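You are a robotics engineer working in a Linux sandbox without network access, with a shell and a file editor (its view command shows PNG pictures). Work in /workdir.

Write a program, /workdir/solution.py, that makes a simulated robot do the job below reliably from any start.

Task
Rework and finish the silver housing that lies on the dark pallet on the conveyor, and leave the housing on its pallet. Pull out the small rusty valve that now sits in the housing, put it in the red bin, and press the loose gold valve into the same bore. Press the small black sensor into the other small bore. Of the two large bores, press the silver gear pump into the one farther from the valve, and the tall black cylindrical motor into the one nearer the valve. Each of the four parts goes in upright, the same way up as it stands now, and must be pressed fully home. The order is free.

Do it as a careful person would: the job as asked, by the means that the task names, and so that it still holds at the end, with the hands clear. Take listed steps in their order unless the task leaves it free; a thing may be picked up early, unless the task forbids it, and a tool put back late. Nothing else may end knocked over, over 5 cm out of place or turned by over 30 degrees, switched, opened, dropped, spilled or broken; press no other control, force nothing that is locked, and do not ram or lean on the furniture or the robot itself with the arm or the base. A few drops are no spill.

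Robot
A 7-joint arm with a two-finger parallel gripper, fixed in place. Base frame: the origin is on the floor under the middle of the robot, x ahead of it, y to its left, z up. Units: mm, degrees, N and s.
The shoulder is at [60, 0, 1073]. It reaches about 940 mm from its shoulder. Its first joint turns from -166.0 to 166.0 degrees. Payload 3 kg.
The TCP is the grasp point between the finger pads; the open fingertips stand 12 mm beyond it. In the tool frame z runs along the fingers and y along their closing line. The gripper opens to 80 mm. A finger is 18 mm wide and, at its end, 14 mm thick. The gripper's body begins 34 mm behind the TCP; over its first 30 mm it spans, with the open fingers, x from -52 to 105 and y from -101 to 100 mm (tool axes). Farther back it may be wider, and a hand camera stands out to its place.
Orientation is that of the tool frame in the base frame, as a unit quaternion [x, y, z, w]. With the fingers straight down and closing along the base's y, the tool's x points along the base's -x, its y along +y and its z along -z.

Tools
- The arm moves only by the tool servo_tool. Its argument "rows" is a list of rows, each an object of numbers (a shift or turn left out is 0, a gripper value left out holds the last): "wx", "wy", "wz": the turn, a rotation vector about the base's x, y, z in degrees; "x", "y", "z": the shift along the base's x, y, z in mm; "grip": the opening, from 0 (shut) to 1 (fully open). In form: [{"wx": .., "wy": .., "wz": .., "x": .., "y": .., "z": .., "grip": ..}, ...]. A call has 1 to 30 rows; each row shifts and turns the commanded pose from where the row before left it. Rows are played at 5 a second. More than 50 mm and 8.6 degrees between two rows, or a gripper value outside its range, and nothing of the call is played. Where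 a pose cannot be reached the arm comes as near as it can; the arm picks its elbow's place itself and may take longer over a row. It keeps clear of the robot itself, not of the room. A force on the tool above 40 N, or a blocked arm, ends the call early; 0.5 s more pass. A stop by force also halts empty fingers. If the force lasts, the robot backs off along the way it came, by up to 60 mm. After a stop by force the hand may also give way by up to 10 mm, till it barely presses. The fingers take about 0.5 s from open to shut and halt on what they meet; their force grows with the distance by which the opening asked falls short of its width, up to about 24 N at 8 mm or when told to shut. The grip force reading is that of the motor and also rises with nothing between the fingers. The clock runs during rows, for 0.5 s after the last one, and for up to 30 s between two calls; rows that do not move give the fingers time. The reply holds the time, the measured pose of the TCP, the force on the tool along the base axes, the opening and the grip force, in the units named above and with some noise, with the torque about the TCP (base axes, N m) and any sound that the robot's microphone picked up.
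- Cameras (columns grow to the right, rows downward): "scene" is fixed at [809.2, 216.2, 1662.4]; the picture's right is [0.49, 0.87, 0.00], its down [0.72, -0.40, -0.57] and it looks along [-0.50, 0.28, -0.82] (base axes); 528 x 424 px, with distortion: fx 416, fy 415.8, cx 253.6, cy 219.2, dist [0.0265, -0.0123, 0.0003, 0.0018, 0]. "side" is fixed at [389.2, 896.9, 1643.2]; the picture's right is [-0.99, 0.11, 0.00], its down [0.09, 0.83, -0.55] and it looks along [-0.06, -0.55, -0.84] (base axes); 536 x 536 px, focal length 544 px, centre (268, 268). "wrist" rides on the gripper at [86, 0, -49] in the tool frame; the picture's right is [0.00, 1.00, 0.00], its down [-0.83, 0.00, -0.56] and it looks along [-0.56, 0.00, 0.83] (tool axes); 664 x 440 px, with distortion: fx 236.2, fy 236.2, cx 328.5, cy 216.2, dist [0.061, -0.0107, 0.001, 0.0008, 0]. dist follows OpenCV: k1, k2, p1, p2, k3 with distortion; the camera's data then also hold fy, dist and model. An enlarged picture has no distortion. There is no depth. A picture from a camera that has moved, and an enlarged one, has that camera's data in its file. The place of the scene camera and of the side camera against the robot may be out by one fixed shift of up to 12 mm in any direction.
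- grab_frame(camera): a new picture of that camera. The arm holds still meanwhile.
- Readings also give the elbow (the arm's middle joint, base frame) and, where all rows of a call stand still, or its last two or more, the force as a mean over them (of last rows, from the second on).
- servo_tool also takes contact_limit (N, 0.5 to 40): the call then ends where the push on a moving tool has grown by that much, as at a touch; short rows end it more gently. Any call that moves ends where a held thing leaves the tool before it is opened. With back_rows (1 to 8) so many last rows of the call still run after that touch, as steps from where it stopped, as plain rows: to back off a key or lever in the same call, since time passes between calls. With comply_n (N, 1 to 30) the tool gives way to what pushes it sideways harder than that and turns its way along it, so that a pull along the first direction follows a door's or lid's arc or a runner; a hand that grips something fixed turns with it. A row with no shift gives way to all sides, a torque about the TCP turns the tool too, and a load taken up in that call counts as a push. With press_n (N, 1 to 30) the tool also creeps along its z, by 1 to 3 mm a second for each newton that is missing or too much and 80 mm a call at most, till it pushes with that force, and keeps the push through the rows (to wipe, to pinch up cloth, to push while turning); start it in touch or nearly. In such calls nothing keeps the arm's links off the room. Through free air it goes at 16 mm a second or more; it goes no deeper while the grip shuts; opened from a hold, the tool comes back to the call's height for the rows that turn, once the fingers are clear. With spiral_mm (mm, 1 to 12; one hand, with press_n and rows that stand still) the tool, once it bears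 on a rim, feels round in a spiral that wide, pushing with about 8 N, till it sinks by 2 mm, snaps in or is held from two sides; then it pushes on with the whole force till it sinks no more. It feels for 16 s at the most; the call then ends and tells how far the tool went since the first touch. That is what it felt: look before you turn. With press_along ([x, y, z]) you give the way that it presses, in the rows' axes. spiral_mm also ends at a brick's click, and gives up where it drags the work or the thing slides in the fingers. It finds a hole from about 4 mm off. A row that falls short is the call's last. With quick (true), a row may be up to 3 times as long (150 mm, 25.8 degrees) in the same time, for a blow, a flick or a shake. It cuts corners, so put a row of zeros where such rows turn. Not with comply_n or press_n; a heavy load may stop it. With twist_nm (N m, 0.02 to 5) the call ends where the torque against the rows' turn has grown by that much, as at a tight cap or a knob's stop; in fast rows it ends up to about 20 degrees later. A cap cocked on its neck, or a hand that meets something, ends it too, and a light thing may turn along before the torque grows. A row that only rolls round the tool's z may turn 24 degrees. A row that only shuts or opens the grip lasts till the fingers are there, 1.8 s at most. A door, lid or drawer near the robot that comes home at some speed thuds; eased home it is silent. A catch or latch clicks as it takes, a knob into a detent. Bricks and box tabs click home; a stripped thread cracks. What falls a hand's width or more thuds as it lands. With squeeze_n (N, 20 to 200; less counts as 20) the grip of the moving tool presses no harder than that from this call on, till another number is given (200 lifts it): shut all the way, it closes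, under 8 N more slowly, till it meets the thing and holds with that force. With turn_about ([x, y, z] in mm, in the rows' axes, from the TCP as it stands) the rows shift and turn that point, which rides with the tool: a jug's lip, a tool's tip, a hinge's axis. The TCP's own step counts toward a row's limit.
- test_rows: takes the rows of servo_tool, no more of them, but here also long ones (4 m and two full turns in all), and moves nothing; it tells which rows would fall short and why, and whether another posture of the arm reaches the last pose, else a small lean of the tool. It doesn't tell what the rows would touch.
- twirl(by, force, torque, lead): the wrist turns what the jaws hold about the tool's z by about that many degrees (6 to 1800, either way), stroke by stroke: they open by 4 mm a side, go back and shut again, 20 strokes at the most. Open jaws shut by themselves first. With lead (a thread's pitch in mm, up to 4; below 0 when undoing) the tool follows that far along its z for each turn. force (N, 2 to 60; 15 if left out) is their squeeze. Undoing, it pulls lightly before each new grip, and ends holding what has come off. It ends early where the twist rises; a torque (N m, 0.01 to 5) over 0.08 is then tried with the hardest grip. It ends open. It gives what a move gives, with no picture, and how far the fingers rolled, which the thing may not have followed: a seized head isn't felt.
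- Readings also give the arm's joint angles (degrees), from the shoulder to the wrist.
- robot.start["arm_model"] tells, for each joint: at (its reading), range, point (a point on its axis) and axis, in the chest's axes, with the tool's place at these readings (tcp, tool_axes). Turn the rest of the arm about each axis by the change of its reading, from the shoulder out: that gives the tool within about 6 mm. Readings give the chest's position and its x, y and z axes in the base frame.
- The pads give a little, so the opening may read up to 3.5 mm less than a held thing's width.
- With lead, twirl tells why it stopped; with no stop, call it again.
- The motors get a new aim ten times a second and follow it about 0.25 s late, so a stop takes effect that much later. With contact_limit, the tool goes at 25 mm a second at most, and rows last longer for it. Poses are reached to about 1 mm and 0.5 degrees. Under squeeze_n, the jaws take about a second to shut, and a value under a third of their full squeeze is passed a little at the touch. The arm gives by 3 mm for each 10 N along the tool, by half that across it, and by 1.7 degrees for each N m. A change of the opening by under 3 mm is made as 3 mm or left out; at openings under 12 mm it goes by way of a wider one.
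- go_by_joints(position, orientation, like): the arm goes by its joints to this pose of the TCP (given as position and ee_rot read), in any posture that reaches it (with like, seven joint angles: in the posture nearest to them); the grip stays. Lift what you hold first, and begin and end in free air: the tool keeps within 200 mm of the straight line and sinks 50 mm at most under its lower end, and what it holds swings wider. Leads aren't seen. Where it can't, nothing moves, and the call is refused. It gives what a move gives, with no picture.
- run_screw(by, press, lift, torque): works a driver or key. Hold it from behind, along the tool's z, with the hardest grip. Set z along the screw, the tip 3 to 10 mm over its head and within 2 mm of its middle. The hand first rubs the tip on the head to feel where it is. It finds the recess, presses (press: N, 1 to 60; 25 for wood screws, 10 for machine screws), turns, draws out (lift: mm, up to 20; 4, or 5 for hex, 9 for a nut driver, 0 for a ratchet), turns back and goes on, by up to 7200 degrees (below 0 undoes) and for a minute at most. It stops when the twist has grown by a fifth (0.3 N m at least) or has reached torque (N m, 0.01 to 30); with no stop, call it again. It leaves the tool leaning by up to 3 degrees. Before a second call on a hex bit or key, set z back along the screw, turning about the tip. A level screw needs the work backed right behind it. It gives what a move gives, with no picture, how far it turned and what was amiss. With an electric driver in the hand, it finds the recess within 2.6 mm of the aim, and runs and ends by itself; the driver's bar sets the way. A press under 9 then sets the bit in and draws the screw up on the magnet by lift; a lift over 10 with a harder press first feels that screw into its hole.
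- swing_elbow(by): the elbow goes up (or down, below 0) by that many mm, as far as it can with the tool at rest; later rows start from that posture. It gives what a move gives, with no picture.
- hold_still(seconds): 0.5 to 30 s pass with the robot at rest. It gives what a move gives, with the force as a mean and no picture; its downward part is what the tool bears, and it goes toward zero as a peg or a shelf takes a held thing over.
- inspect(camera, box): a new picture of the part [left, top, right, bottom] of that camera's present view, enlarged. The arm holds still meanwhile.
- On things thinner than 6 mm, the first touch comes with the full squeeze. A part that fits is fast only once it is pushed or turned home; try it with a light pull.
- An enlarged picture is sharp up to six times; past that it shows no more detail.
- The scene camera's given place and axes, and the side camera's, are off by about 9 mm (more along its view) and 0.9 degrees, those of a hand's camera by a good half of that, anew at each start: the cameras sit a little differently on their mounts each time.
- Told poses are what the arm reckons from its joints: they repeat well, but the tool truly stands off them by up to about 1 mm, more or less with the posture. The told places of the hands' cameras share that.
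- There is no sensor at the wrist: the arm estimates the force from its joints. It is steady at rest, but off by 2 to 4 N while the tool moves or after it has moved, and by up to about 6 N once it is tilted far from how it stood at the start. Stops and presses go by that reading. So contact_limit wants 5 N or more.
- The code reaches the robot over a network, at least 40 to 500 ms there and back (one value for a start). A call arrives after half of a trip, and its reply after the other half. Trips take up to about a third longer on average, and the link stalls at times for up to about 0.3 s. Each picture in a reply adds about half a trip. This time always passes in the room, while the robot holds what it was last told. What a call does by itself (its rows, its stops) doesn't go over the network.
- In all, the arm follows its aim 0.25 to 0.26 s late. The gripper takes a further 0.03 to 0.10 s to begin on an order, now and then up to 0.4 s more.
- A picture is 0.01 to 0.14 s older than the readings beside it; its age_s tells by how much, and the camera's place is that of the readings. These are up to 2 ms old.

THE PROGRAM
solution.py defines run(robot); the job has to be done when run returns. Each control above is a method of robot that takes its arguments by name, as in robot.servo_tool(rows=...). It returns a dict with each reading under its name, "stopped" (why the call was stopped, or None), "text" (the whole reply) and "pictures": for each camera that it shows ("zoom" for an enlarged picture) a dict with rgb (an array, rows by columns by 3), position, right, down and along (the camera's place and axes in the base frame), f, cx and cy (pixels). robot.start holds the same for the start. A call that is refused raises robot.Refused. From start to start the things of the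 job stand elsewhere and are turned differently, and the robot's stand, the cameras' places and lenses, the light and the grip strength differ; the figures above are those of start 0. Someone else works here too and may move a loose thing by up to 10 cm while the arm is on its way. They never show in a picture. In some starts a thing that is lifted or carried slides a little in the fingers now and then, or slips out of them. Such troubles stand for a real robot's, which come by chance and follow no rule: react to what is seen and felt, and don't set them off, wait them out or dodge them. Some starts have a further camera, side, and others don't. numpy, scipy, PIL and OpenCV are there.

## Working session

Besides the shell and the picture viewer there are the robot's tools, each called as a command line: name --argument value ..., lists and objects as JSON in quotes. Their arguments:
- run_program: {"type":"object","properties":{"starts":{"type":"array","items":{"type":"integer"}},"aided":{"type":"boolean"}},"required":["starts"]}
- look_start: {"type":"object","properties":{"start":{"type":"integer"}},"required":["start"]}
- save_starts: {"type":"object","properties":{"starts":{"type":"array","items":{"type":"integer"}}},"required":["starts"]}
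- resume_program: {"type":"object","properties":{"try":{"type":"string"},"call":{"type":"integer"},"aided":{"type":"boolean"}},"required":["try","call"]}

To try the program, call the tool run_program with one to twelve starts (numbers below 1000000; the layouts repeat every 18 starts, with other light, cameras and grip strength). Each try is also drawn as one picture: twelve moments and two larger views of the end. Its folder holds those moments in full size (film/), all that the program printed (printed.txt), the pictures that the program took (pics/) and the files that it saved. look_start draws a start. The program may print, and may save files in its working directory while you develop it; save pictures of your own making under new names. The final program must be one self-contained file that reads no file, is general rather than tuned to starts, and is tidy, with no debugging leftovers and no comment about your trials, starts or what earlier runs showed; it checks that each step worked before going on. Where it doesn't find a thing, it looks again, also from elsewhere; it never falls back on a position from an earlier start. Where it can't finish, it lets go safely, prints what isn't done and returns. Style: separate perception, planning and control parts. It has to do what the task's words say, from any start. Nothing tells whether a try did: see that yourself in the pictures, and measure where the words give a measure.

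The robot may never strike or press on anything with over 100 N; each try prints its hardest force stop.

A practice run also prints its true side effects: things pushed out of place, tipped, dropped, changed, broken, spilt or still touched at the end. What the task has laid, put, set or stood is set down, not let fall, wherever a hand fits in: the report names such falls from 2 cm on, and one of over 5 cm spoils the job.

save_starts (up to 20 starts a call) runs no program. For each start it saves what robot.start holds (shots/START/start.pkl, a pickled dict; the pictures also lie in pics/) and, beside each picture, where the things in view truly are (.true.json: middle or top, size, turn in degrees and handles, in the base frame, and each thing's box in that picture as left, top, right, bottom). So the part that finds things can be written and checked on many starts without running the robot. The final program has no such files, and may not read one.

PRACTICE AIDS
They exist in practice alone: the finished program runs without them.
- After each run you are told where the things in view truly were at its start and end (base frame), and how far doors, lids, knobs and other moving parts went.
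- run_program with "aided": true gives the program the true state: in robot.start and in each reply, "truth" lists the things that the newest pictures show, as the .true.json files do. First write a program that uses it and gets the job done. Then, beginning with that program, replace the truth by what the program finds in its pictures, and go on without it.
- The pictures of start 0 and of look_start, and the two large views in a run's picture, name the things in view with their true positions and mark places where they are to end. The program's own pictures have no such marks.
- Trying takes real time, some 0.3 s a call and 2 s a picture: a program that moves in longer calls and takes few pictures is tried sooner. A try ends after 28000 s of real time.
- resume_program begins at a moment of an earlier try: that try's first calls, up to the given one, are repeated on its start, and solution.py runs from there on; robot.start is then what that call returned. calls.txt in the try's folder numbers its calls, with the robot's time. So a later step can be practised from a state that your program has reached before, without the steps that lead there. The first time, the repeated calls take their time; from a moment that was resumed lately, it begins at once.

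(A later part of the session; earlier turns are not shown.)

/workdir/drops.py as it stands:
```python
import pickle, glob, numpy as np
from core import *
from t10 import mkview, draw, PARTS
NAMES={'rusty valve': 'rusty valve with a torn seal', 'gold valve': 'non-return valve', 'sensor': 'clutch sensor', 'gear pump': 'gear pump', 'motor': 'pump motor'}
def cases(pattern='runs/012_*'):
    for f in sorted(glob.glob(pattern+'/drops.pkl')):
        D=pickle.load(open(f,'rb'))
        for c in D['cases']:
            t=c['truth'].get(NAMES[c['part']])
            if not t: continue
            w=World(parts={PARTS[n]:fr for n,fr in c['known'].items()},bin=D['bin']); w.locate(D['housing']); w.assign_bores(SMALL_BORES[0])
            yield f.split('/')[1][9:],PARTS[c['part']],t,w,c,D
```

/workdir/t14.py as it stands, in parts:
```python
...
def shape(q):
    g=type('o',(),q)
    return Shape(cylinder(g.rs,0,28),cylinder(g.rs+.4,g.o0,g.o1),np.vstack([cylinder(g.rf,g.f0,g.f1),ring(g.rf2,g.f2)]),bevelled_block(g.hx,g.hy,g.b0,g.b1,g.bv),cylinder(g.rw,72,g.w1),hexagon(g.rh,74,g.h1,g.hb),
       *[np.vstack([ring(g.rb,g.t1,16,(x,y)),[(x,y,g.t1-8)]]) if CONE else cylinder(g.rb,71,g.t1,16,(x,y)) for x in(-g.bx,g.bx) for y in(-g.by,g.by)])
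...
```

```bash
cd /workdir; cat src/d_control.py; cat src/z_dev.py; cat x_inj.py; cat build.sh
```

```text
# ======================================================================================
# Control: the arm, the gripper and the cameras
# ======================================================================================

MOST_ROWS = 30
TOUCH = 8.0
PRESSES = (28.0, 38.0)     # the second is for a part that the first leaves short of home


def rows_along(poses):
    names = ("x", "y", "z", "wx", "wy", "wz")
    return [dict(zip(names, map(float, (*(end - start)[:3, 3], *turn_between(start, end)))))
            for start, end in zip(poses, poses[1:])]


class Arm:
    """Moves the tool. Each move starts from the measured pose, so that errors do not add up."""

    def __init__(self, robot):
        self.robot, self.reading = robot, robot.start

    @property
    def pose(self):
        result = pose(self.reading["position"])
        result[:3, :3] = Rotation.from_quat(self.reading["ee_rot"]).as_matrix()
        return result

    @property
    def opening(self):
        return self.reading["width"]

    def turn_to(self, goal):
        return np.linalg.norm(turn_between(self.pose, goal))

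    def _play(self, rows, **options):
        """Plays the rows and tells why they were stopped, if they were."""
        for first in range(0, len(rows), MOST_ROWS):
            self.reading = self.robot.servo_tool(rows=rows[first:first + MOST_ROWS], **options)
            if self.reading["stopped"]:
                break
        return self.reading["stopped"]

    def can_follow(self, waypoints):
        poses = [self.pose]
        for waypoint in waypoints:
            poses += blend(poses[-1], waypoint, 400, 60)
        return "fall short" not in self.robot.test_rows(rows=rows_along(poses)[:MOST_ROWS])["text"]

    @property
    def twisted(self):
        """Whether the shoulder has turned far away from where the hand is."""
        return abs(wrap(self.reading["joint angles"][0] - arm_bearing(self.pose[:3, 3]))) > 75

    def untwist(self, goal):
        """Goes by the joints to this pose in free air, in a posture like that at the start."""
        self.reading = self.robot.go_by_joints(
            position=goal[:3, 3].tolist(), like=list(self.robot.start["joint angles"]),
            orientation=Rotation.from_matrix(goal[:3, :3]).as_quat().tolist())

    def move(self, goal, step=35.0, tolerance=3.0):
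        """Goes through free air until the goal is reached within the tolerance."""
        for _ in range(4):
            if gap(self.pose, goal) < tolerance and self.turn_to(goal) < 0.6 * tolerance:
                return
            poses = [self.pose, *blend(self.pose, goal, step, 7.5, eased=True)]
            if stop := self._play(rows_along(poses)):
                raise Setback(f"a move was stopped: {stop}")
            if "out of reach" in self.reading["text"]:
                break
        if gap(self.pose, goal) > max(6, tolerance) or self.turn_to(goal) > max(6, tolerance):
            raise OutOfReach("the arm does not reach where it has to go")

    def feel(self, goal, force=TOUCH, step=2.0):
        """Goes slowly towards the goal. Tells whether it met that much resistance on the way."""
        poses = [self.pose, *blend(self.pose, goal, step, 2)]
        stop = self._play(rows_along(poses), contact_limit=force)
        if stop and "left the tool" in stop:
            raise Setback("the part left the fingers")
        return bool(stop)

    def grip(self, opening):
        self._play([{"grip": opening / FULL_OPENING}])


@lru_cache(None)
def hand_shape(opening):
    return Shape(*fingers(opening + 1)[:4], HAND_BODY[0] * (0.65, 1, 1), spacing=100)


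class Cameras:
    """Takes pictures and knows where they were taken from."""

    def __init__(self, robot, arm):
        self.robot, self.arm = robot, arm
        self.first = robot.start["pictures"]
        self.on_tool = inverse(arm.pose) @ camera_pose(self.first["wrist"])
        self.mount = np.eye(4)

    def lens(self, name="wrist", tool=None):
        """The camera's geometry, with the tool where it is or at this pose."""
        tool = self.arm.pose if tool is None else tool
        blockers = [(hand_shape(round(self.arm.opening)), tool)]
        if name == "wrist":
            return Lens(self.first[name], tool @ self.on_tool, self.mount, blockers)
        return Lens(self.first[name], camera_pose(self.first[name]), np.eye(4), blockers)

    def wide(self, name="wrist"):
        lens = self.lens(name)
        return View(self.robot.grab_frame(camera=name)["pictures"][name], lens.mount, lens.blockers)

    def close_up(self, points, margin, name="wrist"):
        """An enlarged picture of these points with so many mm around them."""
        lens = self.lens(name)
        pixels = lens.project(points)
        low, high = pixels.min(0), pixels.max(0)
        border = margin * lens.scale(points.mean(0))
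        size = np.clip(high - low + 2 * border, lens.size / 6, lens.size)
        corner = np.clip((low + high - size) / 2, 0, lens.size - size)
        box = [int(side) for side in (*corner, *corner + size)]
        reply = self.robot.inspect(camera=name, box=box)
        return View(reply["pictures"]["zoom"], lens.mount, lens.blockers)


# ---------------- dev tail ----------------
import time as _t, pickle as _pk, builtins as _b, traceback as _tb
_run = run
_LOG = None; _JOB = [None]; _REC = []; _TRUTH = {}
def _log(*a):
    j = _JOB[0]
    _b.print('%6.1f' % (j.arm.reading['time_s'] if j else 0), *a, file=_LOG, flush=True)
def _loc(f):
    w = _JOB[0].world
    if w is None or w.conveyor is None: return np.round(f[:3, 3], 1)
    g = inverse(w.conveyor) @ f
    return '(%.1f %.1f %.1f|y%.0f l%.1f)' % (*g[:3, 3], yaw_of(g), lean_of(g))
def _tl(f):
    s = tool_state(f); w = _JOB[0].world
    return '[%.1f %.1f %.1f az%.1f t%.1f r%.1f]' % (*(carry(inverse(w.conveyor), s[:3]) if w else s[:3]), *s[3:])
_NAMES = {'rusty valve': 'rusty valve with a torn seal', 'gold valve': 'non-return valve', 'sensor': 'clutch sensor', 'gear pump': 'gear pump', 'motor': 'pump motor'}
def _err(part, f):
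    t = _TRUTH.get(_NAMES[part.name])
    if not t: return ''
    return 'err %s tilt %s' % (np.round(carry(f, UP * part.height / 2) - t['centre'], 1), t['tilt'])
def _draw(tag, view, shape, f, others=()):
    im = (255 * (view.rgb / 255) ** .7).astype(np.uint8)
    for q in view.outline(shape, f, others)[1]: cv2.circle(im, tuple(np.round(q * 16).astype(int).tolist()), 14, (255, 0, 255), -1, cv2.LINE_AA, 4)
    cv2.putText(im, tag, (4, 22), 0, .7, (0, 255, 0), 2)
    _draw.n += 1; cv2.imwrite('ov_%03d.jpg' % _draw.n, im[..., ::-1], [1, 80]); return '#%d' % _draw.n
_draw.n = 0
def _pic(v): return dict(rgb=v.rgb, size=v.size, focal=v.focal, centre=v.centre, dist=v.distortion, told=v.told, mount=v.mount)
def _wrap(owner, name, after=None, before=None):
    f = owner[name] if isinstance(owner, dict) else getattr(owner, name)
    def g(*a, **k):
        if before: before(*a, **k)
        t = _t.process_time(); r = f(*a, **k)
        if after: after(r, _t.process_time() - t, *a, **k)
        return r
    if isinstance(owner, dict): owner[name] = g
    else: setattr(owner, name, g)
def _install(G):
    _wrap(Job, '__init__', lambda r, t, s, *a: _JOB.__setitem__(0, s))
    _wrap(G, 'sight_housing', lambda r, t, v, g: _log('sight_housing %.2f' % r[0], np.round(r[1][:3, 3], 1), round(yaw_of(r[1]), 1), 'cpu%.1f' % t))
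    _wrap(G, 'calibrate', lambda r, t, *a: _log('calibrate %.2f' % r[0], np.round(r[1][:3, 3], 1), round(yaw_of(r[1]), 2), np.round(r[2][:3, 3], 1), np.round(turn_between(np.eye(4), r[2]), 2)))
    for n in ('sight_part', 'sight_fallen'):
        if n in G: _wrap(G, n, lambda r, t, p, g, V, o, *rest, n=n: _log(' ', n, p.name, '%.2f' % r[0], _loc(r[1]), 'moved %.1f' % (gap(g, r[1]) if g.ndim == 2 else -1), _err(p, r[1]), _draw('%s %.2f' % (p.name, r[0]), V[-1], p.shape, r[1], o), 'cpu%.1f' % t))
    def held(r, t, p, tool, h, v, o, ms):
        d = (tool @ r[1])[:3, 3] - (tool @ h)[:3, 3]
        _log('  held', ms, p.name, '%.2f' % r[0], _loc(tool @ r[1]), 'foot change', np.round(d, 1), _err(p, tool @ r[1]), _draw('held %.2f' % r[0], v, p.shape, tool @ r[1], o), 'cpu%.1f' % t)
        if RECORD: _REC.append(dict(kind='held', part=p.name, tool=tool, held=h, view=_pic(v), opening=_JOB[0].arm.opening, truth=dict(_TRUTH), housing=_JOB[0].world.housing))
    _wrap(G, 'sight_held', held)
    _wrap(G, 'sight_bin', lambda r, t, g, v, o=(): _log('  bin %.2f' % r[0], _loc(r[1]), _draw('bin %.2f' % r[0], v, BIN, r[1], o)))
    _wrap(G, 'next_part', lambda r, t, *a: _log('NEXT', r.name, 'cpu%.1f' % t))
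    _wrap(Scout, 'check_housing', lambda r, t, s, *a: _log('  housing', r, np.round(s.world.housing[:3, 3], 2), round(yaw_of(s.world.housing), 2)))
    _wrap(Fitter, 'choose', lambda r, t, *a, **k: _log('move cost %.1f' % r.cost, r.target.final, r.grasp.width, r.grasp.opening, _tl(r.grasp.tool), _tl(r.release), 'cpu%.1f' % t))
    _wrap(Fitter, 'make_room', lambda r, t, s, p: _log('MAKE_ROOM', p.name, r, 'cpu%.1f' % t))
    _wrap(Fitter, 'touch', lambda r, t, s, p, pt, *a: _log('touch', p and p.name, 'rise %.1f' % (r - pt[2])))
    _wrap(Arm, 'feel', lambda r, t, s, g, *a, **k: _log('  feel', r, _tl(s.pose), 'goal', _tl(g), s.reading['wrist_force'], s.opening))
    _wrap(Arm, 'grip', lambda r, t, s, o: _log('  grip', o, s.opening, _tl(s.pose)) if o == 0 else None)
    _wrap(Arm, 'untwist', lambda r, t, s, g: _log('UNTWISTED', s.reading['joint angles']), lambda s, g: _log('untwist from', s.reading['joint angles'], _tl(s.pose)))
    _wrap(Arm, 'can_follow', lambda r, t, *a: None if r else _log('  cannot follow'))
    _wrap(Arm, '_play', lambda r, t, s, *a, **k: _log('  !!', _tl(s.pose), [l for l in s.reading['text'].split('\n') if 'reach' in l or 'heard' in l or 'stopped' in l]) if (r and 'contact_limit' not in k) or 'heard' in s.reading['text'] or 'out of reach' in s.reading['text'] else None)
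class _Spy:
    def __init__(s, r): s._r = r; s.start = r.start; s.Refused = r.Refused
    def __getattr__(s, n):
        f = getattr(s._r, n)
        def g(**k):
            r = f(**k)
            if r.get('pictures'): _TRUTH.update({x['name']: x for x in r.get('truth') or []})
            return r
        return g
RECORD = False
def print(*a):
    _b.print(*a); _log('PRINT', *a)
def run(robot):
    global _LOG
    _LOG = open('log.txt', 'w'); np.set_printoptions(suppress=True)
    if not hasattr(_install, 'done'): _install(globals()); _install.done = 1
    try: _run(_Spy(robot))
    except Exception: _log(_tb.format_exc()); raise
    finally:
        if _REC: _pk.dump(_REC, open('rec.pkl', 'wb'))


# practice only: opens the fingers during the first carry of each part, to exercise the recovery
_plain_travel = Job.travel
def _travel(self, goal):
    part = self.part
    if part is None or part in self.__dict__.setdefault('_dropped', set()) or part.name not in _DROP:
        return _plain_travel(self, goal)
    self._dropped.add(part); arm = self.arm
    rng = np.random.default_rng(int(self.cameras.first['scene']['rgb'].sum()) + len(self._dropped))
    legs = route(self.world, arm.pose, goal, part.corners(self.grasp.held))
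    arm.move(legs[0], 22)
    rows = rows_along([arm.pose, *blend(arm.pose, legs[-1], 22, 7.5, eased=True)])[:30]
    k = int(rng.integers(len(rows) // 4, max(len(rows) * 3 // 4, len(rows) // 4 + 1))); rows[k]['grip'] = min(1, (part.width + 8) / 80)
    arm._play(rows[:k + 3]); _log('INJECTED', part.name, _tl(arm.pose))
    arm.move(shifted(arm.pose, 40 * UP))
    raise Setback('injected drop of the ' + part.name)
Job.travel = _travel
_DROP = ('rusty valve', 'gold valve', 'sensor', 'gear pump', 'motor')
RECORD = False
#!/bin/bash
cd /workdir; cat src/a_model.py src/b_percept.py src/c_plan.py src/d_control.py src/e_job.py > core.py
if [ "$1" = final ]; then cp core.py solution.py; else cat core.py src/z_dev.py $2 > solution.py; fi
python -c "import solution"
```

```bash
cd /workdir; for s in 245; do echo == $s; grep -n "MAKE_ROOM\|PRINT\|move cost\|NEXT\|!!\|INJECTED\|sight_fallen" runs/030_start$s/log.txt | cut -c1-185; done
```

```text
== 245
15:  79.0 NEXT rusty valve cpu0.6
20:  91.0 move cost 0.9 True 20 35 [58.3 -34.4 64.0 az314.8 t-0.0 r0.0] [279.9 -37.3 -20.3 az314.8 t-0.0 r0.0] cpu0.3
26: 106.3 move cost 0.6 True 20 35 [58.0 -34.2 98.8 az314.8 t-0.1 r-0.3] [280.2 -37.0 -18.1 az314.8 t-0.1 r-0.3] cpu0.1
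27: 109.7 INJECTED rusty valve [147.1 -35.7 114.5 az314.8 t-0.2 r-0.3]
28: 110.7 PRINT Setback: injected drop of the rusty valve
37: 154.3 NEXT rusty valve cpu0.4
38: 154.3 move cost 0.9 True 20 35 [95.0 -37.1 42.1 az314.4 t-0.0 r0.0] [279.8 -37.9 -20.3 az314.4 t-0.0 r0.0] cpu0.2
40: 159.4 PRINT Setback: the rusty valve is no longer where it was
47: 188.8 NEXT rusty valve cpu0.4
48: 188.8 move cost 0.9 True 20 35 [98.2 -32.6 42.1 az135.4 t-0.0 r0.0] [279.8 -37.9 -20.3 az135.4 t-0.0 r0.0] cpu0.1
51: 197.4 PRINT Setback: the rusty valve is no longer where it was
58: 229.0 NEXT rusty valve cpu0.4
59: 229.0 move cost 5.1 True 20 35 [98.3 -32.5 44.5 az314.9 t-20.0 r0.0] [264.8 -37.9 -12.0 az314.9 t-20.0 r0.0] cpu0.4
61: 235.4 PRINT Setback: the rusty valve is no longer where it was
68: 264.4 NEXT gold valve cpu0.2
69: 264.4 move cost 0.2 True 20 35 [79.9 94.2 41.9 az254.9 t-0.0 r0.0] [58.0 -34.0 64.0 az254.9 t-0.0 r-0.0] cpu0.0
75: 278.4 move cost 0.1 True 20 35 [79.7 95.0 77.2 az254.8 t-0.2 r-0.3] [58.1 -33.9 64.2 az254.8 t0.1 r0.3] cpu0.0
76: 281.9 INJECTED gold valve [68.7 30.1 112.3 az254.8 t-0.0 r0.2]
77: 282.8 PRINT Setback: injected drop of the gold valve
93: 353.5   sight_fallen gold valve 0.79 (75.9 75.1 3.1|y-61 l33.6) moved -1.0 err [ 0.7 -0.9 -1.1] tilt 34 #51 cpu11.2
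94: 353.5 NEXT gold valve cpu0.0
95: 353.5 move cost 2.4 True 20 36 [76.8 54.1 39.3 az212.2 t-0.0 r0.0] [58.0 -31.8 63.8 az218.6 t32.7 r0.0] cpu1.3
103: 388.0 move cost 0.3 True 20 36 [76.1 53.6 72.6 az212.0 t-0.3 r-0.2] [58.5 -30.4 64.3 az216.9 t32.9 r-0.0] cpu0.0
121: 453.8 NEXT sensor cpu0.2
122: 453.8 move cost 0.4 True 21 40 [27.6 -96.5 41.9 az289.0 t-0.0 r0.0] [-0.5 -36.2 64.0 az289.0 t-0.0 r0.0] cpu0.0
128: 469.0 move cost 0.2 True 21 40 [28.1 -96.2 77.2 az289.0 t0.4 r-0.3] [-0.2 -36.5 63.4 az289.0 t-0.3 r-0.0] cpu0.0
129: 472.2 INJECTED sensor [2.3 -41.9 114.1 az289.0 t-0.3 r0.1]
130: 473.2 PRINT Setback: injected drop of the sensor
146: 544.3   sight_fallen sensor 0.68 (38.9 -93.9 8.9|y114 l89.9) moved -1.0 err [ 0.8 -0.8 -1.2] tilt 90 #83 cpu20.5
147: 544.3 NEXT sensor cpu0.0
148: 544.3 move cost 39.0 False 53 66 [60.4 -84.2 24.1 az249.1 t-20.0 r10.0] [87.4 -114.7 29.1 az219.1 t-20.0 r9.9] cpu3.0
149: 544.3 MAKE_ROOM sensor False cpu20.9
157: 619.0 move cost 15.7 False 53 66 [60.0 -83.7 59.2 az249.2 t-20.1 r10.2] [87.5 -114.6 29.6 az219.2 t-20.1 r10.0] cpu0.0
161: 634.3   !! [56.6 -134.3 231.3 az219.1 t-20.5 r10.3] ["out of reach, approached as far as the arm can: row 3 (row 3: the arm would meet the robot's body; short by 5.0 mm and 0.0 deg
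171: 670.4 NEXT sensor cpu0.0
172: 670.4 move cost 8.1 True 21 36 [111.4 -116.6 17.4 az129.3 t45.0 r0.0] [4.6 -41.8 67.0 az264.0 t-44.7 r0.0] cpu1.1
179: 699.6 move cost 5.9 True 21 36 [111.7 -116.2 52.3 az129.3 t44.9 r-0.2] [4.6 -42.4 66.6 az263.7 t-44.7 r0.1] cpu0.0
194: 766.0 NEXT gear pump cpu0.1
195: 766.0 move cost 0.2 True 60 74 [-80.1 -95.5 55.9 az224.9 t-0.0 r0.0] [-45.1 4.8 78.0 az239.9 t-0.0 r-0.0] cpu0.0
201: 784.2 move cost 0.2 True 60 74 [-80.1 -95.5 91.1 az225.2 t0.2 r-0.1] [-45.2 4.8 77.9 az240.2 t-0.3 r-0.0] cpu0.0
202: 786.0   !! [-79.6 -95.0 126.1 az225.2 t0.1 r-0.1] ['stopped in row 3: the held thing left the tool; the commanded pose is now the measured one']
203: 786.0 PRINT Setback: a move was stopped: stopped in row 3: the held thing left the tool; the commanded pose is now the measured one
219: 862.5   sight_fallen gear pump 0.21 (7.2 -134.5 51.0|y-105 l134.0) moved -1.0 err [ 0.7  7.8 -6.6] tilt 90 #123 cpu21.5
220: 897.5   sight_fallen gear pump 0.17 (10.0 -125.3 53.3|y12 l141.3) moved -1.0 err [-1.6  6.5 -7.8] tilt 90 #124 cpu23.7
221: 932.6   sight_fallen gear pump 0.16 (6.0 -131.0 42.5|y140 l160.5) moved -1.0 err [  3.   -4.6 -25.2] tilt 90 #125 cpu23.1
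222: 963.3   sight_fallen gear pump 0.18 (-1.2 -72.3 50.3|y-35 l109.3) moved -1.0 err [5.6 7.1 7.7] tilt 90 #126 cpu22.6
223: 997.8   sight_fallen gear pump 0.19 (-70.9 -99.5 20.5|y-7 l99.4) moved -1.0 err [-59.1  29.8 -15.3] tilt 90 #127 cpu23.0
224:1033.2   sight_fallen gear pump 0.20 (-98.0 -91.6 -17.4|y-22 l100.9) moved -1.0 err [-72.7  54.8 -54.2] tilt 90 #128 cpu26.2
225:1070.8   sight_fallen gear pump 0.19 (-70.0 -97.0 17.0|y21 l101.7) moved -1.0 err [-56.6  31.3 -20.5] tilt 90 #129 cpu27.6
234:1151.5 NEXT motor cpu0.1
235:1151.5 move cost 0.6 True 60 76 [-79.9 94.4 100.3 az225.1 t-10.0 r0.0] [35.0 17.9 122.4 az225.1 t-10.0 r0.0] cpu0.1
241:1168.3 move cost 0.0 True 60 76 [-80.6 95.1 134.0 az224.8 t-9.8 r0.1] [34.8 17.9 122.9 az224.8 t-9.9 r0.0] cpu0.0
242:1172.4 INJECTED motor [32.1 18.0 172.8 az224.9 t-10.1 r-0.3]
243:1173.4 PRINT Setback: injected drop of the motor
268:1232.5 PRINT Setback: the views of the housing do not agree
277:1269.1 PRINT Setback: the views of the housing do not agree
286:1305.7 PRINT Setback: the views of the housing do not agree
295:1342.6 PRINT Setback: the views of the housing do not agree
296:1344.5 PRINT Not done: motor, gear pump, rusty valve
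```

```bash
cd /workdir; sed -n 26,68p runs/030_start245/log.txt | cut -c1-185; sed -n 203,296p runs/030_start245/log.txt | cut -c1-150
```

```text
 106.3 move cost 0.6 True 20 35 [58.0 -34.2 98.8 az314.8 t-0.1 r-0.3] [280.2 -37.0 -18.1 az314.8 t-0.1 r-0.3] cpu0.1
 109.7 INJECTED rusty valve [147.1 -35.7 114.5 az314.8 t-0.2 r-0.3]
 110.7 PRINT Setback: injected drop of the rusty valve
 111.7   grip 0 0.0 [147.2 -35.1 153.8 az314.8 t-0.1 r-0.4]
 118.0   housing True [431.9  572.6  875.88] -45.02
 118.0   sight_part motor 0.80 (-80.1 94.5 -0.1|y-120 l0.0) moved 0.8 err [-0.7 -2.   0.3] tilt 0 #10 cpu0.2
 118.0   sight_part gear pump 0.75 (-80.3 -95.3 -0.1|y-0 l0.0) moved 0.9 err [ 0.7  0.1 -0.2] tilt 0 #11 cpu1.1
 118.0   sight_part sensor 0.79 (27.7 -96.4 -0.1|y-116 l0.0) moved 0.7 err [ 0.3 -0.2  0.3] tilt 0 #12 cpu0.4
 118.0   sight_part gold valve 0.77 (79.7 94.4 -0.1|y120 l0.0) moved 0.5 err [ 0.1 -1.3  0.3] tilt 0 #13 cpu0.2
 124.2   bin 0.75 (279.8 -2.9 -65.8|y90 l0.0) #14
 132.5   sight_part rusty valve 0.54 (95.0 -37.1 0.1|y-61 l0.0) moved 1.3 err [ -0.2  -2.  -11.5] tilt 0 #15 cpu0.2
 154.3 NEXT rusty valve cpu0.4
 154.3 move cost 0.9 True 20 35 [95.0 -37.1 42.1 az314.4 t-0.0 r0.0] [279.8 -37.9 -20.3 az314.4 t-0.0 r0.0] cpu0.2
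 159.4   sight_part rusty valve 0.36 (89.4 -34.7 0.1|y120 l0.0) moved 6.1 err [ -2.5   3.7 -11.5] tilt 0 #16 cpu0.2
 159.4 PRINT Setback: the rusty valve is no longer where it was
 165.0   housing True [431.76 572.5  875.88] -45.01
 165.0   sight_part motor 0.81 (-80.1 94.5 -0.1|y61 l0.0) moved 0.1 err [-0.7 -2.1  0.3] tilt 0 #17 cpu0.2
 165.0   sight_part gear pump 0.75 (-80.3 -95.5 -0.1|y-0 l0.0) moved 0.1 err [ 0.7 -0.1 -0.2] tilt 0 #18 cpu1.1
 165.0   sight_part sensor 0.77 (27.7 -96.5 -0.1|y-116 l0.0) moved 0.1 err [ 0.2 -0.3  0.3] tilt 0 #19 cpu0.5
 165.0   sight_part gold valve 0.77 (79.7 94.2 -0.1|y-60 l0.0) moved 0.2 err [-0.1 -1.4  0.3] tilt 0 #20 cpu0.2
 165.0   sight_part rusty valve 0.52 (98.2 -32.6 0.1|y-60 l0.0) moved 5.6 err [  5.3  -1.1 -11.5] tilt 0 #21 cpu0.2
 188.8 NEXT rusty valve cpu0.4
 188.8 move cost 0.9 True 20 35 [98.2 -32.6 42.1 az135.4 t-0.0 r0.0] [279.8 -37.9 -20.3 az135.4 t-0.0 r0.0] cpu0.1
 193.9   sight_part rusty valve 0.39 (99.3 -35.2 0.1|y120 l0.0) moved 2.8 err [  4.2  -3.7 -11.5] tilt 0 #22 cpu0.2
 197.4   sight_part rusty valve 0.10 (105.6 -33.5 0.1|y129 l0.0) moved 6.6 err [  9.8  -6.9 -11.5] tilt 0 #23 cpu0.2
 197.4 PRINT Setback: the rusty valve is no longer where it was
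 204.9   housing True [431.89 572.54 875.88] -45.05
 204.9   sight_part motor 0.80 (-80.0 94.5 -0.1|y60 l0.0) moved 0.1 err [-0.6 -2.2  0.3] tilt 0 #24 cpu0.2
 204.9   sight_part gear pump 0.76 (-80.2 -95.3 -0.1|y180 l0.0) moved 0.2 err [ 0.9  0.  -0.2] tilt 0 #25 cpu0.9
 204.9   sight_part sensor 0.77 (27.8 -96.4 -0.1|y-116 l0.0) moved 0.2 err [ 0.4 -0.2  0.3] tilt 0 #26 cpu0.5
 204.9   sight_part gold valve 0.76 (79.8 94.3 -0.1|y120 l0.0) moved 0.1 err [ 0.1 -1.4  0.3] tilt 0 #27 cpu0.2
 204.9   sight_part rusty valve 0.52 (98.3 -32.5 0.1|y120 l0.0) moved 2.8 err [  5.4  -1.1 -11.5] tilt 0 #28 cpu0.2
 229.0 NEXT rusty valve cpu0.4
 229.0 move cost 5.1 True 20 35 [98.3 -32.5 44.5 az314.9 t-20.0 r0.0] [264.8 -37.9 -12.0 az314.9 t-20.0 r0.0] cpu0.4
 235.4   sight_part rusty valve 0.14 (92.4 -35.2 0.1|y120 l0.0) moved 6.5 err [ -0.7   1.2 -11.5] tilt 0 #29 cpu0.2
 235.4 PRINT Setback: the rusty valve is no longer where it was
 241.7   housing True [431.85 572.49 875.88] -45.01
 241.7   sight_part motor 0.82 (-79.9 94.4 -0.1|y60 l0.0) moved 0.0 err [-0.6 -2.2  0.3] tilt 0 #30 cpu0.3
 241.7   sight_part gear pump 0.75 (-80.1 -95.4 -0.1|y-0 l0.0) moved 0.1 err [ 0.9 -0.1 -0.2] tilt 0 #31 cpu0.9
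 241.7   sight_part sensor 0.76 (27.9 -96.5 -0.1|y-116 l0.0) moved 0.1 err [ 0.4 -0.4  0.3] tilt 0 #32 cpu0.5
 241.7   sight_part gold valve 0.76 (79.9 94.2 -0.1|y-60 l0.0) moved 0.2 err [ 0.1 -1.6  0.3] tilt 0 #33 cpu0.2
 241.7   sight_part rusty valve 0.52 (98.4 -32.5 0.1|y120 l0.0) moved 0.0 err [  5.5  -1.1 -11.5] tilt 0 #34 cpu0.2
 264.4 NEXT gold valve cpu0.2
 786.0 PRINT Setback: a move was stopped: stopped in row 3: the held thing left the tool; the commanded pose is now the measured one
 787.0   grip 0 0.0 [-79.6 -95.0 126.1 az225.2 t0.1 r-0.1]
 791.4   housing True [431.87 572.43 875.88] -45.05
 791.4   sight_part motor 0.79 (-79.9 94.4 -0.1|y60 l0.0) moved 0.1 err [-0.7 -2.3  0.3] tilt 0 #110 cpu0.2
 791.4   sight_part rusty valve 0.51 (101.8 -33.1 0.1|y120 l0.0) moved 0.1 err [  5.4  -1.9 -11.5] tilt 0 #111 cpu0.1
 791.4   sight_part gold valve 0.84 (57.9 -32.8 22.0|y121 l0.0) moved 0.1 err [ 0.6 -0.7  0.4] tilt 0 #112 cpu0.1
 791.4   sight_part sensor 0.72 (0.2 -34.5 22.0|y38 l0.0) moved 0.1 err [ 0.7 -1.   0.4] tilt 0 #113 cpu0.3
 796.3   bin 0.75 (279.7 -3.1 -65.8|y90 l0.0) #114
 804.6   sight_part gear pump 0.12 (-13.4 80.4 0.1|y176 l0.0) moved 7.0 err [137.4 144.8  12. ] tilt 90 #115 cpu0.7
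 807.8   sight_part gear pump 0.15 (-6.1 90.2 0.1|y90 l0.0) moved 9.0 err [149.5 146.6  12. ] tilt 90 #116 cpu0.7
 813.1   sight_part gear pump 0.04 (103.0 -87.2 0.1|y47 l0.0) moved 6.8 err [101.  -56.1  12. ] tilt 90 #117 cpu0.7
 816.5   sight_part gear pump 0.03 (101.1 -75.9 0.1|y148 l0.0) moved 5.9 err [107.6 -46.7  12. ] tilt 90 #118 cpu0.7
 816.5   sight_part gear pump 0.02 (102.1 81.8 0.1|y-114 l0.0) moved 3.9 err [220.  64.  12.] tilt 90 #119 cpu0.7
 820.8   sight_part gear pump 0.02 (105.3 75.2 0.1|y22 l0.0) moved 6.9 err [217.5  57.1  12. ] tilt 90 #120 cpu0.7
 823.9   sight_part gear pump 0.18 (-46.0 2.7 22.0|y-179 l0.0) moved 2.4 err [ 59.4 113.   33.9] tilt 90 #121 cpu0.7
 827.3   sight_part gear pump 0.15 (-45.2 3.9 22.0|y-42 l0.0) moved 0.9 err [ 60.8 113.3  33.9] tilt 90 #122 cpu0.7
 862.5   sight_fallen gear pump 0.21 (7.2 -134.5 51.0|y-105 l134.0) moved -1.0 err [ 0.7  7.8 -6.6] tilt 90 #123 cpu21.5
 897.5   sight_fallen gear pump 0.17 (10.0 -125.3 53.3|y12 l141.3) moved -1.0 err [-1.6  6.5 -7.8] tilt 90 #124 cpu23.7
 932.6   sight_fallen gear pump 0.16 (6.0 -131.0 42.5|y140 l160.5) moved -1.0 err [  3.   -4.6 -25.2] tilt 90 #125 cpu23.1
 963.3   sight_fallen gear pump 0.18 (-1.2 -72.3 50.3|y-35 l109.3) moved -1.0 err [5.6 7.1 7.7] tilt 90 #126 cpu22.6
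 997.8   sight_fallen gear pump 0.19 (-70.9 -99.5 20.5|y-7 l99.4) moved -1.0 err [-59.1  29.8 -15.3] tilt 90 #127 cpu23.0
1033.2   sight_fallen gear pump 0.20 (-98.0 -91.6 -17.4|y-22 l100.9) moved -1.0 err [-72.7  54.8 -54.2] tilt 90 #128 cpu26.2
1070.8   sight_fallen gear pump 0.19 (-70.0 -97.0 17.0|y21 l101.7) moved -1.0 err [-56.6  31.3 -20.5] tilt 90 #129 cpu27.6
1126.1   sight_part gear pump 0.03 (217.2 59.2 -65.9|y-47 l0.0) moved 4.9 err [285.3 -33.4 -54. ] tilt 90 #130 cpu1.0
1131.5   sight_part gear pump 0.09 (213.8 68.7 -65.9|y180 l0.0) moved 5.7 err [289.7 -24.3 -54. ] tilt 90 #131 cpu0.9
1131.5   sight_part gear pump 0.02 (219.1 -46.9 -65.9|y117 l0.0) moved 5.6 err [ 211.6 -109.7  -54. ] tilt 90 #132 cpu0.9
1135.5   sight_part gear pump 0.08 (214.8 -52.4 -65.9|y-117 l0.0) moved 5.9 err [ 204.6 -110.5  -54. ] tilt 90 #133 cpu1.0
1135.5   sight_part gear pump 0.03 (214.6 -31.5 -65.9|y90 l0.0) moved 3.1 err [219.3 -95.7 -54. ] tilt 90 #134 cpu1.0
1143.6   sight_part gear pump 0.07 (207.9 -31.8 -65.9|y-90 l0.0) moved 6.9 err [214.3 -91.2 -54. ] tilt 90 #135 cpu0.9
1147.8   sight_part gear pump 0.19 (-45.8 2.6 22.0|y1 l0.0) moved 2.4 err [ 59.4 112.8  33.9] tilt 90 #136 cpu1.0
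1151.5   sight_part gear pump 0.15 (-45.9 3.7 22.0|y131 l0.0) moved 1.5 err [ 60.1 113.6  33.9] tilt 90 #137 cpu1.0
1151.5 NEXT motor cpu0.1
1151.5 move cost 0.6 True 60 76 [-79.9 94.4 100.3 az225.1 t-10.0 r0.0] [35.0 17.9 122.4 az225.1 t-10.0 r0.0] cpu0.1
1155.8   sight_part motor 0.80 (-80.3 94.8 -0.1|y-120 l0.0) moved 0.6 err [-0.7 -1.7  0.3] tilt 0 #138 cpu0.2
1158.8   sight_part motor 0.82 (-80.4 94.8 -0.1|y-121 l0.0) moved 0.1 err [-0.8 -1.6  0.3] tilt 0 #139 cpu0.2
1163.2   feel False [-80.0 94.4 99.5 az225.2 t-9.9 r-0.1] goal [-80.4 94.7 100.3 az225.1 t-10.0 r0.0] [-1.1, -0.8, 0.7] 76.0
1166.3   grip 0 60.1 [-80.6 94.8 100.8 az225.4 t-9.9 r0.0]
1168.3   held 12 motor 0.67 (-80.3 94.8 33.1|y60 l0.2) foot change [0. 0. 0.] err [-1.6 -1.5 -0.5] tilt 0 #140 cpu0.2
1168.3 move cost 0.0 True 60 76 [-80.6 95.1 134.0 az224.8 t-9.8 r0.1] [34.8 17.9 122.9 az224.8 t-9.9 r0.0] cpu0.0
1172.4 INJECTED motor [32.1 18.0 172.8 az224.9 t-10.1 r-0.3]
1173.4 PRINT Setback: injected drop of the motor
1174.6   grip 0 0.0 [32.5 19.4 211.3 az224.8 t-10.0 r0.0]
1177.3   housing False [431.87 572.43 875.88] -45.05
1177.3 sight_housing 0.32 [433.9 565.2 865.8] -50.6 cpu1.0
1177.3 sight_housing 0.32 [433.4 565.7 866.1] -50.7 cpu1.0
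1177.3 sight_housing 0.37 [432.  570.3 875.6] -45.9 cpu1.0
1177.3 sight_housing 0.19 [427.9 601.4 807. ] -135.3 cpu1.0
1177.3 sight_housing 0.34 [427.4 574.3 859.7] -45.1 cpu1.0
1177.3 sight_housing 0.31 [436.  562.8 862.9] -50.9 cpu1.0
1177.3 sight_housing 0.30 [438.7 553.8 879.9] -44.9 cpu1.0
1177.3 sight_housing 0.34 [435.9 568.6 867.6] -45.5 cpu1.0
1177.3 sight_housing 0.18 [286.4 607.1 914.9] 110.5 cpu1.2
1177.3 sight_housing 0.22 [433.3 606.2 794.2] -133.1 cpu1.0
1177.3 sight_housing 0.20 [851.9 915.8 785.6] -15.4 cpu1.1
1177.3 sight_housing 0.32 [383.5 635.2 784.3] -177.9 cpu1.0
1177.3 sight_housing 0.25 [385.6 671.  908.8] -128.3 cpu1.0
1177.3 sight_housing 0.27 [427.6 446.5 911.5] 23.7 cpu0.9
1177.3 sight_housing 0.21 [458.7 521.8 921.7] -50.6 cpu0.9
1203.2 sight_housing 0.47 [431.8 571.7 874.6] -45.0 cpu1.0
1209.0 sight_housing 0.25 [422.9 591.9 835.6] -139.6 cpu0.9
1211.9 sight_housing 0.23 [433.6 548.6 905.7] 78.3 cpu1.0
1217.2 sight_housing 0.27 [470.3 542.6 877. ] -53.6 cpu1.0
1224.1 sight_housing 0.27 [477.6 628.8 839.5] 99.6 cpu0.9
1228.3 sight_housing 0.26 [420.7 574.8 841.8] -42.3 cpu0.9
1232.5 sight_housing 0.43 [430.7 571.1 875.7] -45.0 cpu1.0
1232.5 PRINT Setback: the views of the housing do not agree
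1234.4 sight_housing 0.32 [376.2 569.7 873.8] -116.3 cpu1.0
1234.4 sight_housing 0.44 [431.1 571.5 876.1] -44.9 cpu0.9
1245.4 sight_housing 0.25 [423.2 593.9 832.9] -139.6 cpu1.0
1248.4 sight_housing 0.23 [435.  548.4 904.9] 79.0 cpu1.0
1253.7 sight_housing 0.24 [472.6 542.4 875. ] -52.8 cpu1.0
1260.6 sight_housing 0.27 [476.2 629.4 838.6] 100.0 cpu0.9
1264.8 sight_housing 0.28 [430.8 564.  875.6] -33.7 cpu0.9
1269.1 sight_housing 0.44 [430.6 571.1 875.5] -45.0 cpu1.0
1269.1 PRINT Setback: the views of the housing do not agree
1270.9 sight_housing 0.30 [376.9 570.1 873.4] -116.2 cpu1.0
1270.9 sight_housing 0.45 [430.7 571.1 875.7] -44.9 cpu1.0
1281.9 sight_housing 0.25 [423.2 593.5 834.6] -138.8 cpu1.0
1284.8 sight_housing 0.24 [433.9 548.  905.8] 78.6 cpu1.0
1290.1 sight_housing 0.25 [473.7 541.1 873.8] -54.9 cpu1.0
1297.1 sight_housing 0.27 [477.5 632.1 836.8] 99.9 cpu1.0
1301.4 sight_housing 0.25 [423.5 573.3 842.8] -41.4 cpu1.0
1305.7 sight_housing 0.44 [431.1 571.1 875.8] -44.8 cpu1.0
1305.7 PRINT Setback: the views of the housing do not agree
1307.8 sight_housing 0.32 [375.6 569.8 873.2] -116.4 cpu1.0
1307.8 sight_housing 0.45 [431.2 571.3 876. ] -44.9 cpu1.0
1318.9 sight_housing 0.25 [423.7 593.1 832.9] -140.0 cpu1.0
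1321.9 sight_housing 0.25 [465.5 590.5 904.6] 170.6 cpu1.0
1327.2 sight_housing 0.26 [474.1 540.6 874.3] -54.7 cpu1.0
1334.0 sight_housing 0.17 [392.3 498.  891.4] -166.0 cpu1.0
1338.4 sight_housing 0.27 [430.7 564.1 875.6] -33.4 cpu0.9
1342.6 sight_housing 0.44 [431.  571.2 875.7] -45.0 cpu0.9
1342.6 PRINT Setback: the views of the housing do not agree
1344.5 PRINT Not done: motor, gear pump, rusty valve
```

```bash
cd /workdir; cat mont.py; ls runs/030_start245 | head -20; ls runs/030_start245/pics | wc -l; cat runs/030_start245/printed.txt | tail -5; python - <<'E'
import cv2, numpy as np
ims=[cv2.imread('runs/030_start245/ov_%03d.jpg'%i) for i in (123,124,125,127)]
ims=[cv2.resize(i,(664,int(664*i.shape[0]/i.shape[1]))) for i in ims]
h=max(i.shape[0] for i in ims)
ims=[cv2.copyMakeBorder(i,0,h-i.shape[0],0,0,0) for i in ims]
cv2.imwrite('view/a.png',np.vstack([np.hstack(ims[:2]),np.hstack(ims[2:])]))
E
```

```text
import cv2,numpy as np
def mont(ims,cols,name,w=None):
    w=w or max(i.shape[1] for i in ims)
    ims=[cv2.resize(i,(w,int(i.shape[0]*w/i.shape[1])),interpolation=cv2.INTER_AREA) for i in ims]
    h=max(i.shape[0] for i in ims)
    ims=[np.pad(i,((0,h-i.shape[0]),(0,0),(0,0))) for i in ims]
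    while len(ims)%cols: ims.append(np.zeros_like(ims[0]))
    cv2.imwrite(name,np.vstack([np.hstack(ims[i:i+cols]) for i in range(0,len(ims),cols)])[:,:,::-1])
calls.txt
film
film.png
log.txt
ov_001.jpg
ov_002.jpg
ov_003.jpg
ov_004.jpg
ov_005.jpg
ov_006.jpg
ov_007.jpg
ov_008.jpg
ov_009.jpg
ov_010.jpg
ov_011.jpg
ov_012.jpg
ov_013.jpg
ov_014.jpg
ov_015.jpg
ov_016.jpg
662
Setback: the views of the housing do not agree
Setback: the views of the housing do not agree
Setback: the views of the housing do not agree
Setback: the views of the housing do not agree
Not done: motor, gear pump, rusty valve
```

View /workdir/view/a.png

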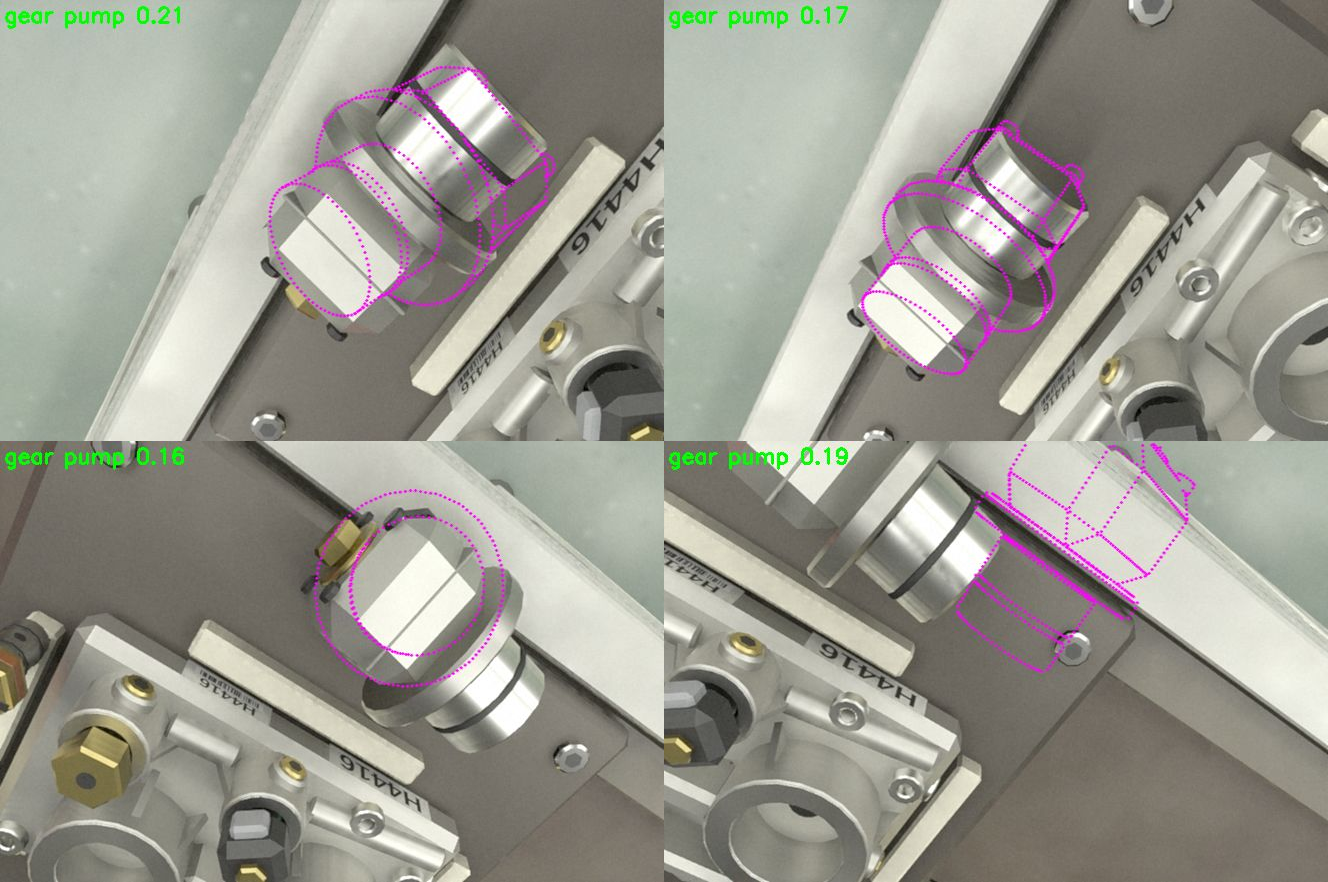

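```bash
cd /workdir; cat t16.py | head -60; cat t20.py | head -60; grep -n "inspect" runs/030_start245/calls.txt | awk -F'[ :]+' '{print}' | sed -n '1,3p'; awk '$0 ~ /inspect/' runs/030_start245/calls.txt | grep -n " 8[3-6][0-9]\.[0-9]" | head; ls runs/030_start245/pics | sed -n '300,330p'
```

```text
from drops import *
import time,sys,pickle
np.set_printoptions(suppress=True, precision=1)
rng=np.random.default_rng(0); out=[]
for i,(s,p,t,w,c,D) in enumerate(cases()):
    if (t['tilt']<5 and p is not OLD_VALVE) or not c['near'] or i%2!=int(sys.argv[1]): continue
    V=[mkview(v) for v in c['near']]; t0=time.time(); o=w.blockers(but=p)
    sup,f=sight_fallen(p,np.array(t['centre'])+rng.uniform(-8,8,3),V,o,w.is_taken)
    print(s,p.name,len(V),'tilt',t['tilt'],'%.0f'%lean_of(f),'sup %.2f'%sup,p.middle(f)-t['centre'],'%.0fs'%(time.time()-t0),[round(sight_part(p,f,[v],o)[0],2) for v in V],flush=True)
    out.append((i,sup,f))

import json,re,sys,time
from core import *
from PIL import Image
np.set_printoptions(suppress=True, precision=1)
def case(run,t_end,spot,parts):
    log=open(f'runs/{run}/log.txt').read().split('\n')
    m=[l for l in log if 'calibrate' in l][-1]; nums=[np.array(x.split(),float) for x in re.findall(r'\[([^\]]*)\]',m)]; yaw=float(re.search(r'\] (-[\d.]+) \[',m).group(1))
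    w=World(); w.locate(upright(nums[0],yaw)); mount=pose(nums[1],nums[2]); w.assign_bores(SMALL_BORES[0])
    w.parts={p:(w.seat(w.bores[p]) if v is None else w.conveyor@upright((*v[:2],0),v[2])) for p,v in parts.items()}
    calls=[l.split() for l in open(f'runs/{run}/calls.txt')]
    import glob
    zs=sorted(int(f.split('/')[-1].split('_')[0]) for f in glob.glob(f'runs/{run}/pics/*_zoom.png'))
    ts=[float(c[1]) for c in calls if len(c)>3 and c[3]=='inspect']; assert len(ts)==len(zs),(len(ts),len(zs))
    ids=[z for z,t in zip(zs,ts) if t<t_end+1][-3:]
    V=[]
    for i in ids:
        j=json.load(open(f'runs/{run}/pics/{i:03d}_zoom.json')); j['rgb']=np.array(Image.open(f'runs/{run}/pics/{i:03d}_zoom.png').convert('RGB')); V.append(View(j,mount))
    o=w.blockers(but=OLD_VALVE)
    s,f=sight_fallen(OLD_VALVE,carry(w.conveyor,spot),V,o,w.is_taken)
    print(run,t_end,'%.2f'%s,carry(inverse(w.conveyor),f[:3,3]),round(lean_of(f)),[round(v.share_in_view(VALVE_SHAPE,f,o),2) for v in V],flush=True)
a={MOTOR:(-80,95,60),PUMP:(-80,-95,0),SENSOR:(-22,95,170),VALVE:(80,95,60)}; b={p:None for p in NEW_PARTS}
C=[('025_start201',179.8,(285,28,-50),a),('025_start201',215.8,(58,-34,45),a),('025_start201',239.6,(58,-34,40),a),('025_start201',482.6,(58,-34,40),a),('025_start201',610.8,(97,-105,5),a),
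   ('025_start201',719.6,(97,-105,5),a),('025_start201',848.5,(58,-34,43),{**a,VALVE:None}),('025_start201',872.3,(100,104,5),{**a,VALVE:None}),('027_start14',1447.2,(18,-5,62),b),('027_start14',1706.9,(18,-5,58),b)]
for c in C[int(sys.argv[1])::2]: case(*c)
5:5 3.1 s inspect
7:7 8.8 s inspect
9:9 12.0 s inspect
146:536 852.6 s inspect
147:538 856.3 s inspect
148:540 862.6 s inspect
365_zoom.png
367_wrist.json
367_wrist.png
369_wrist.json
369_wrist.png
370_zoom.json
370_zoom.png
372_zoom.json
372_zoom.png
373_zoom.json
373_zoom.png
375_zoom.json
375_zoom.png
376_zoom.json
376_zoom.png
378_zoom.json
378_zoom.png
379_zoom.json
379_zoom.png
382_zoom.json
382_zoom.png
384_wrist.json
384_wrist.png
386_wrist.json
386_wrist.png
388_wrist.json
388_wrist.png
390_wrist.json
390_wrist.png
392_wrist.json
392_wrist.png
```

```bash
cd /workdir; cat devlib.py; sed -n 1,14p runs/030_start245/log.txt | cut -c1-150
```

```text
import numpy as np, pickle
from scipy.spatial.transform import Rotation as Rot
def down(yaw, tilt=0):
    """tool x points along azimuth yaw; tilt about tool y"""
    a=np.radians(yaw); x=np.array([np.cos(a),np.sin(a),0]); z=np.array([0,0,-1.]); y=np.cross(z,x)
    return np.column_stack([x,y,z])@Rot.from_euler('y',tilt,degrees=True).as_matrix()
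class Arm:
    def __init__(s,robot):
        s.r=robot; s.last=robot.start; s.shots=[]
    @property
    def p(s): return np.array(s.last['position'],float)
    @property
    def R(s): return Rot.from_quat(s.last['ee_rot']).as_matrix()
    def servo(s,rows,**k):
        s.last=s.r.servo_tool(rows=rows,**k); return s.last
    def go(s,p,R=None,grip=None,step=40,**k):
        d=np.array(p,float)-s.p
        w=np.zeros(3) if R is None else Rot.from_matrix(R@s.R.T).as_rotvec(degrees=True)
        n=int(max(1,np.ceil(np.linalg.norm(d)/step),np.ceil(np.linalg.norm(w)/8)))
        row=dict(zip(['x','y','z','wx','wy','wz'],map(float,np.r_[d,w]/n)))
        if grip is not None: row['grip']=grip
        while n>0:
            s.servo([row]*min(n,30),**k); n-=30
            if s.last['stopped']: break
        return s.last
    def shot(s,cam='wrist',box=None,tag=''):
        r=s.r.grab_frame(camera=cam) if box is None else s.r.inspect(camera=cam,box=[int(b) for b in box])
        pic=r['pictures']['zoom' if box is not None else cam]
        s.shots.append(dict(pic=pic,cam=cam,tag=tag,p=s.p,R=s.R,truth=r.get('truth'),keys=list(r)))
        return pic
    def save(s,name='shots.pkl'): pickle.dump(s.shots,open(name,'wb'))
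def proj(pic,P):
    d=np.atleast_2d(P)-pic['position']; z=d@pic['along']; x=d@pic['right']/z; y=d@pic['down']/z
    if pic.get('dist') is not None:
        k1,k2,p1,p2,k3=pic['dist']; r2=x*x+y*y; k=1+k1*r2+k2*r2*r2
        x,y=x*k+2*p1*x*y+p2*(r2+2*x*x), y*k+p1*(r2+2*y*y)+2*p2*x*y
    return np.c_[pic['cx']+pic['f']*x,pic['cy']+pic.get('fy',pic['f'])*y]
def truth(r):
    t=r['truth']
    if isinstance(t,dict): t=t.get('things',t)
    return {x['name']:x for x in t}
   0.8 sight_housing 0.80 [437.2 570.2 867.3] -44.8 cpu1.9
   8.7 sight_housing 0.69 [432.5 573.9 878.7] -44.9 cpu1.3
  11.9 sight_housing 0.74 [432.3 573.2 878.6] -44.7 cpu1.3
  17.5 sight_housing 0.71 [433.1 572.9 879.4] -44.9 cpu1.1
  24.6 sight_housing 0.70 [431.2 573.1 879. ] -44.7 cpu1.5
  29.4 sight_housing 0.84 [430.5 573.2 878.5] -44.9 cpu1.5
  34.3 sight_housing 0.87 [430.1 571.3 878.1] -44.9 cpu1.3
  34.3 calibrate 0.74 [431.9 572.5 876.1] -45.02 [ 1.3 -2.6  0.7] [ 0.03 -0.35 -0.08]
  43.6   bin 0.76 (279.9 -2.5 -66.0|y90 l0.0) #1
  51.9   sight_part motor 0.75 (-79.3 94.3 -0.1|y60 l0.0) moved 1.3 err [-0.4 -2.7  0.5] tilt 0 #2 cpu0.2
  51.9   sight_part gear pump 0.77 (-79.5 -95.2 -0.1|y0 l0.0) moved 1.1 err [ 1.4 -0.6  0. ] tilt 0 #3 cpu1.1
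  51.9   sight_part sensor 0.75 (28.4 -96.5 -0.1|y-116 l0.0) moved 0.3 err [ 0.8 -0.8  0.5] tilt 0 #4 cpu0.5
  51.9   sight_part gold valve 0.78 (80.3 94.4 -0.1|y-60 l0.0) moved 1.0 err [ 0.5 -1.6  0.5] tilt 0 #5 cpu0.2
  51.9   sight_part rusty valve 0.82 (58.3 -34.5 22.0|y-0 l0.0) moved 0.6 err [ 0.8 -1.1  0.6] tilt 0 #6 cpu0.2
```

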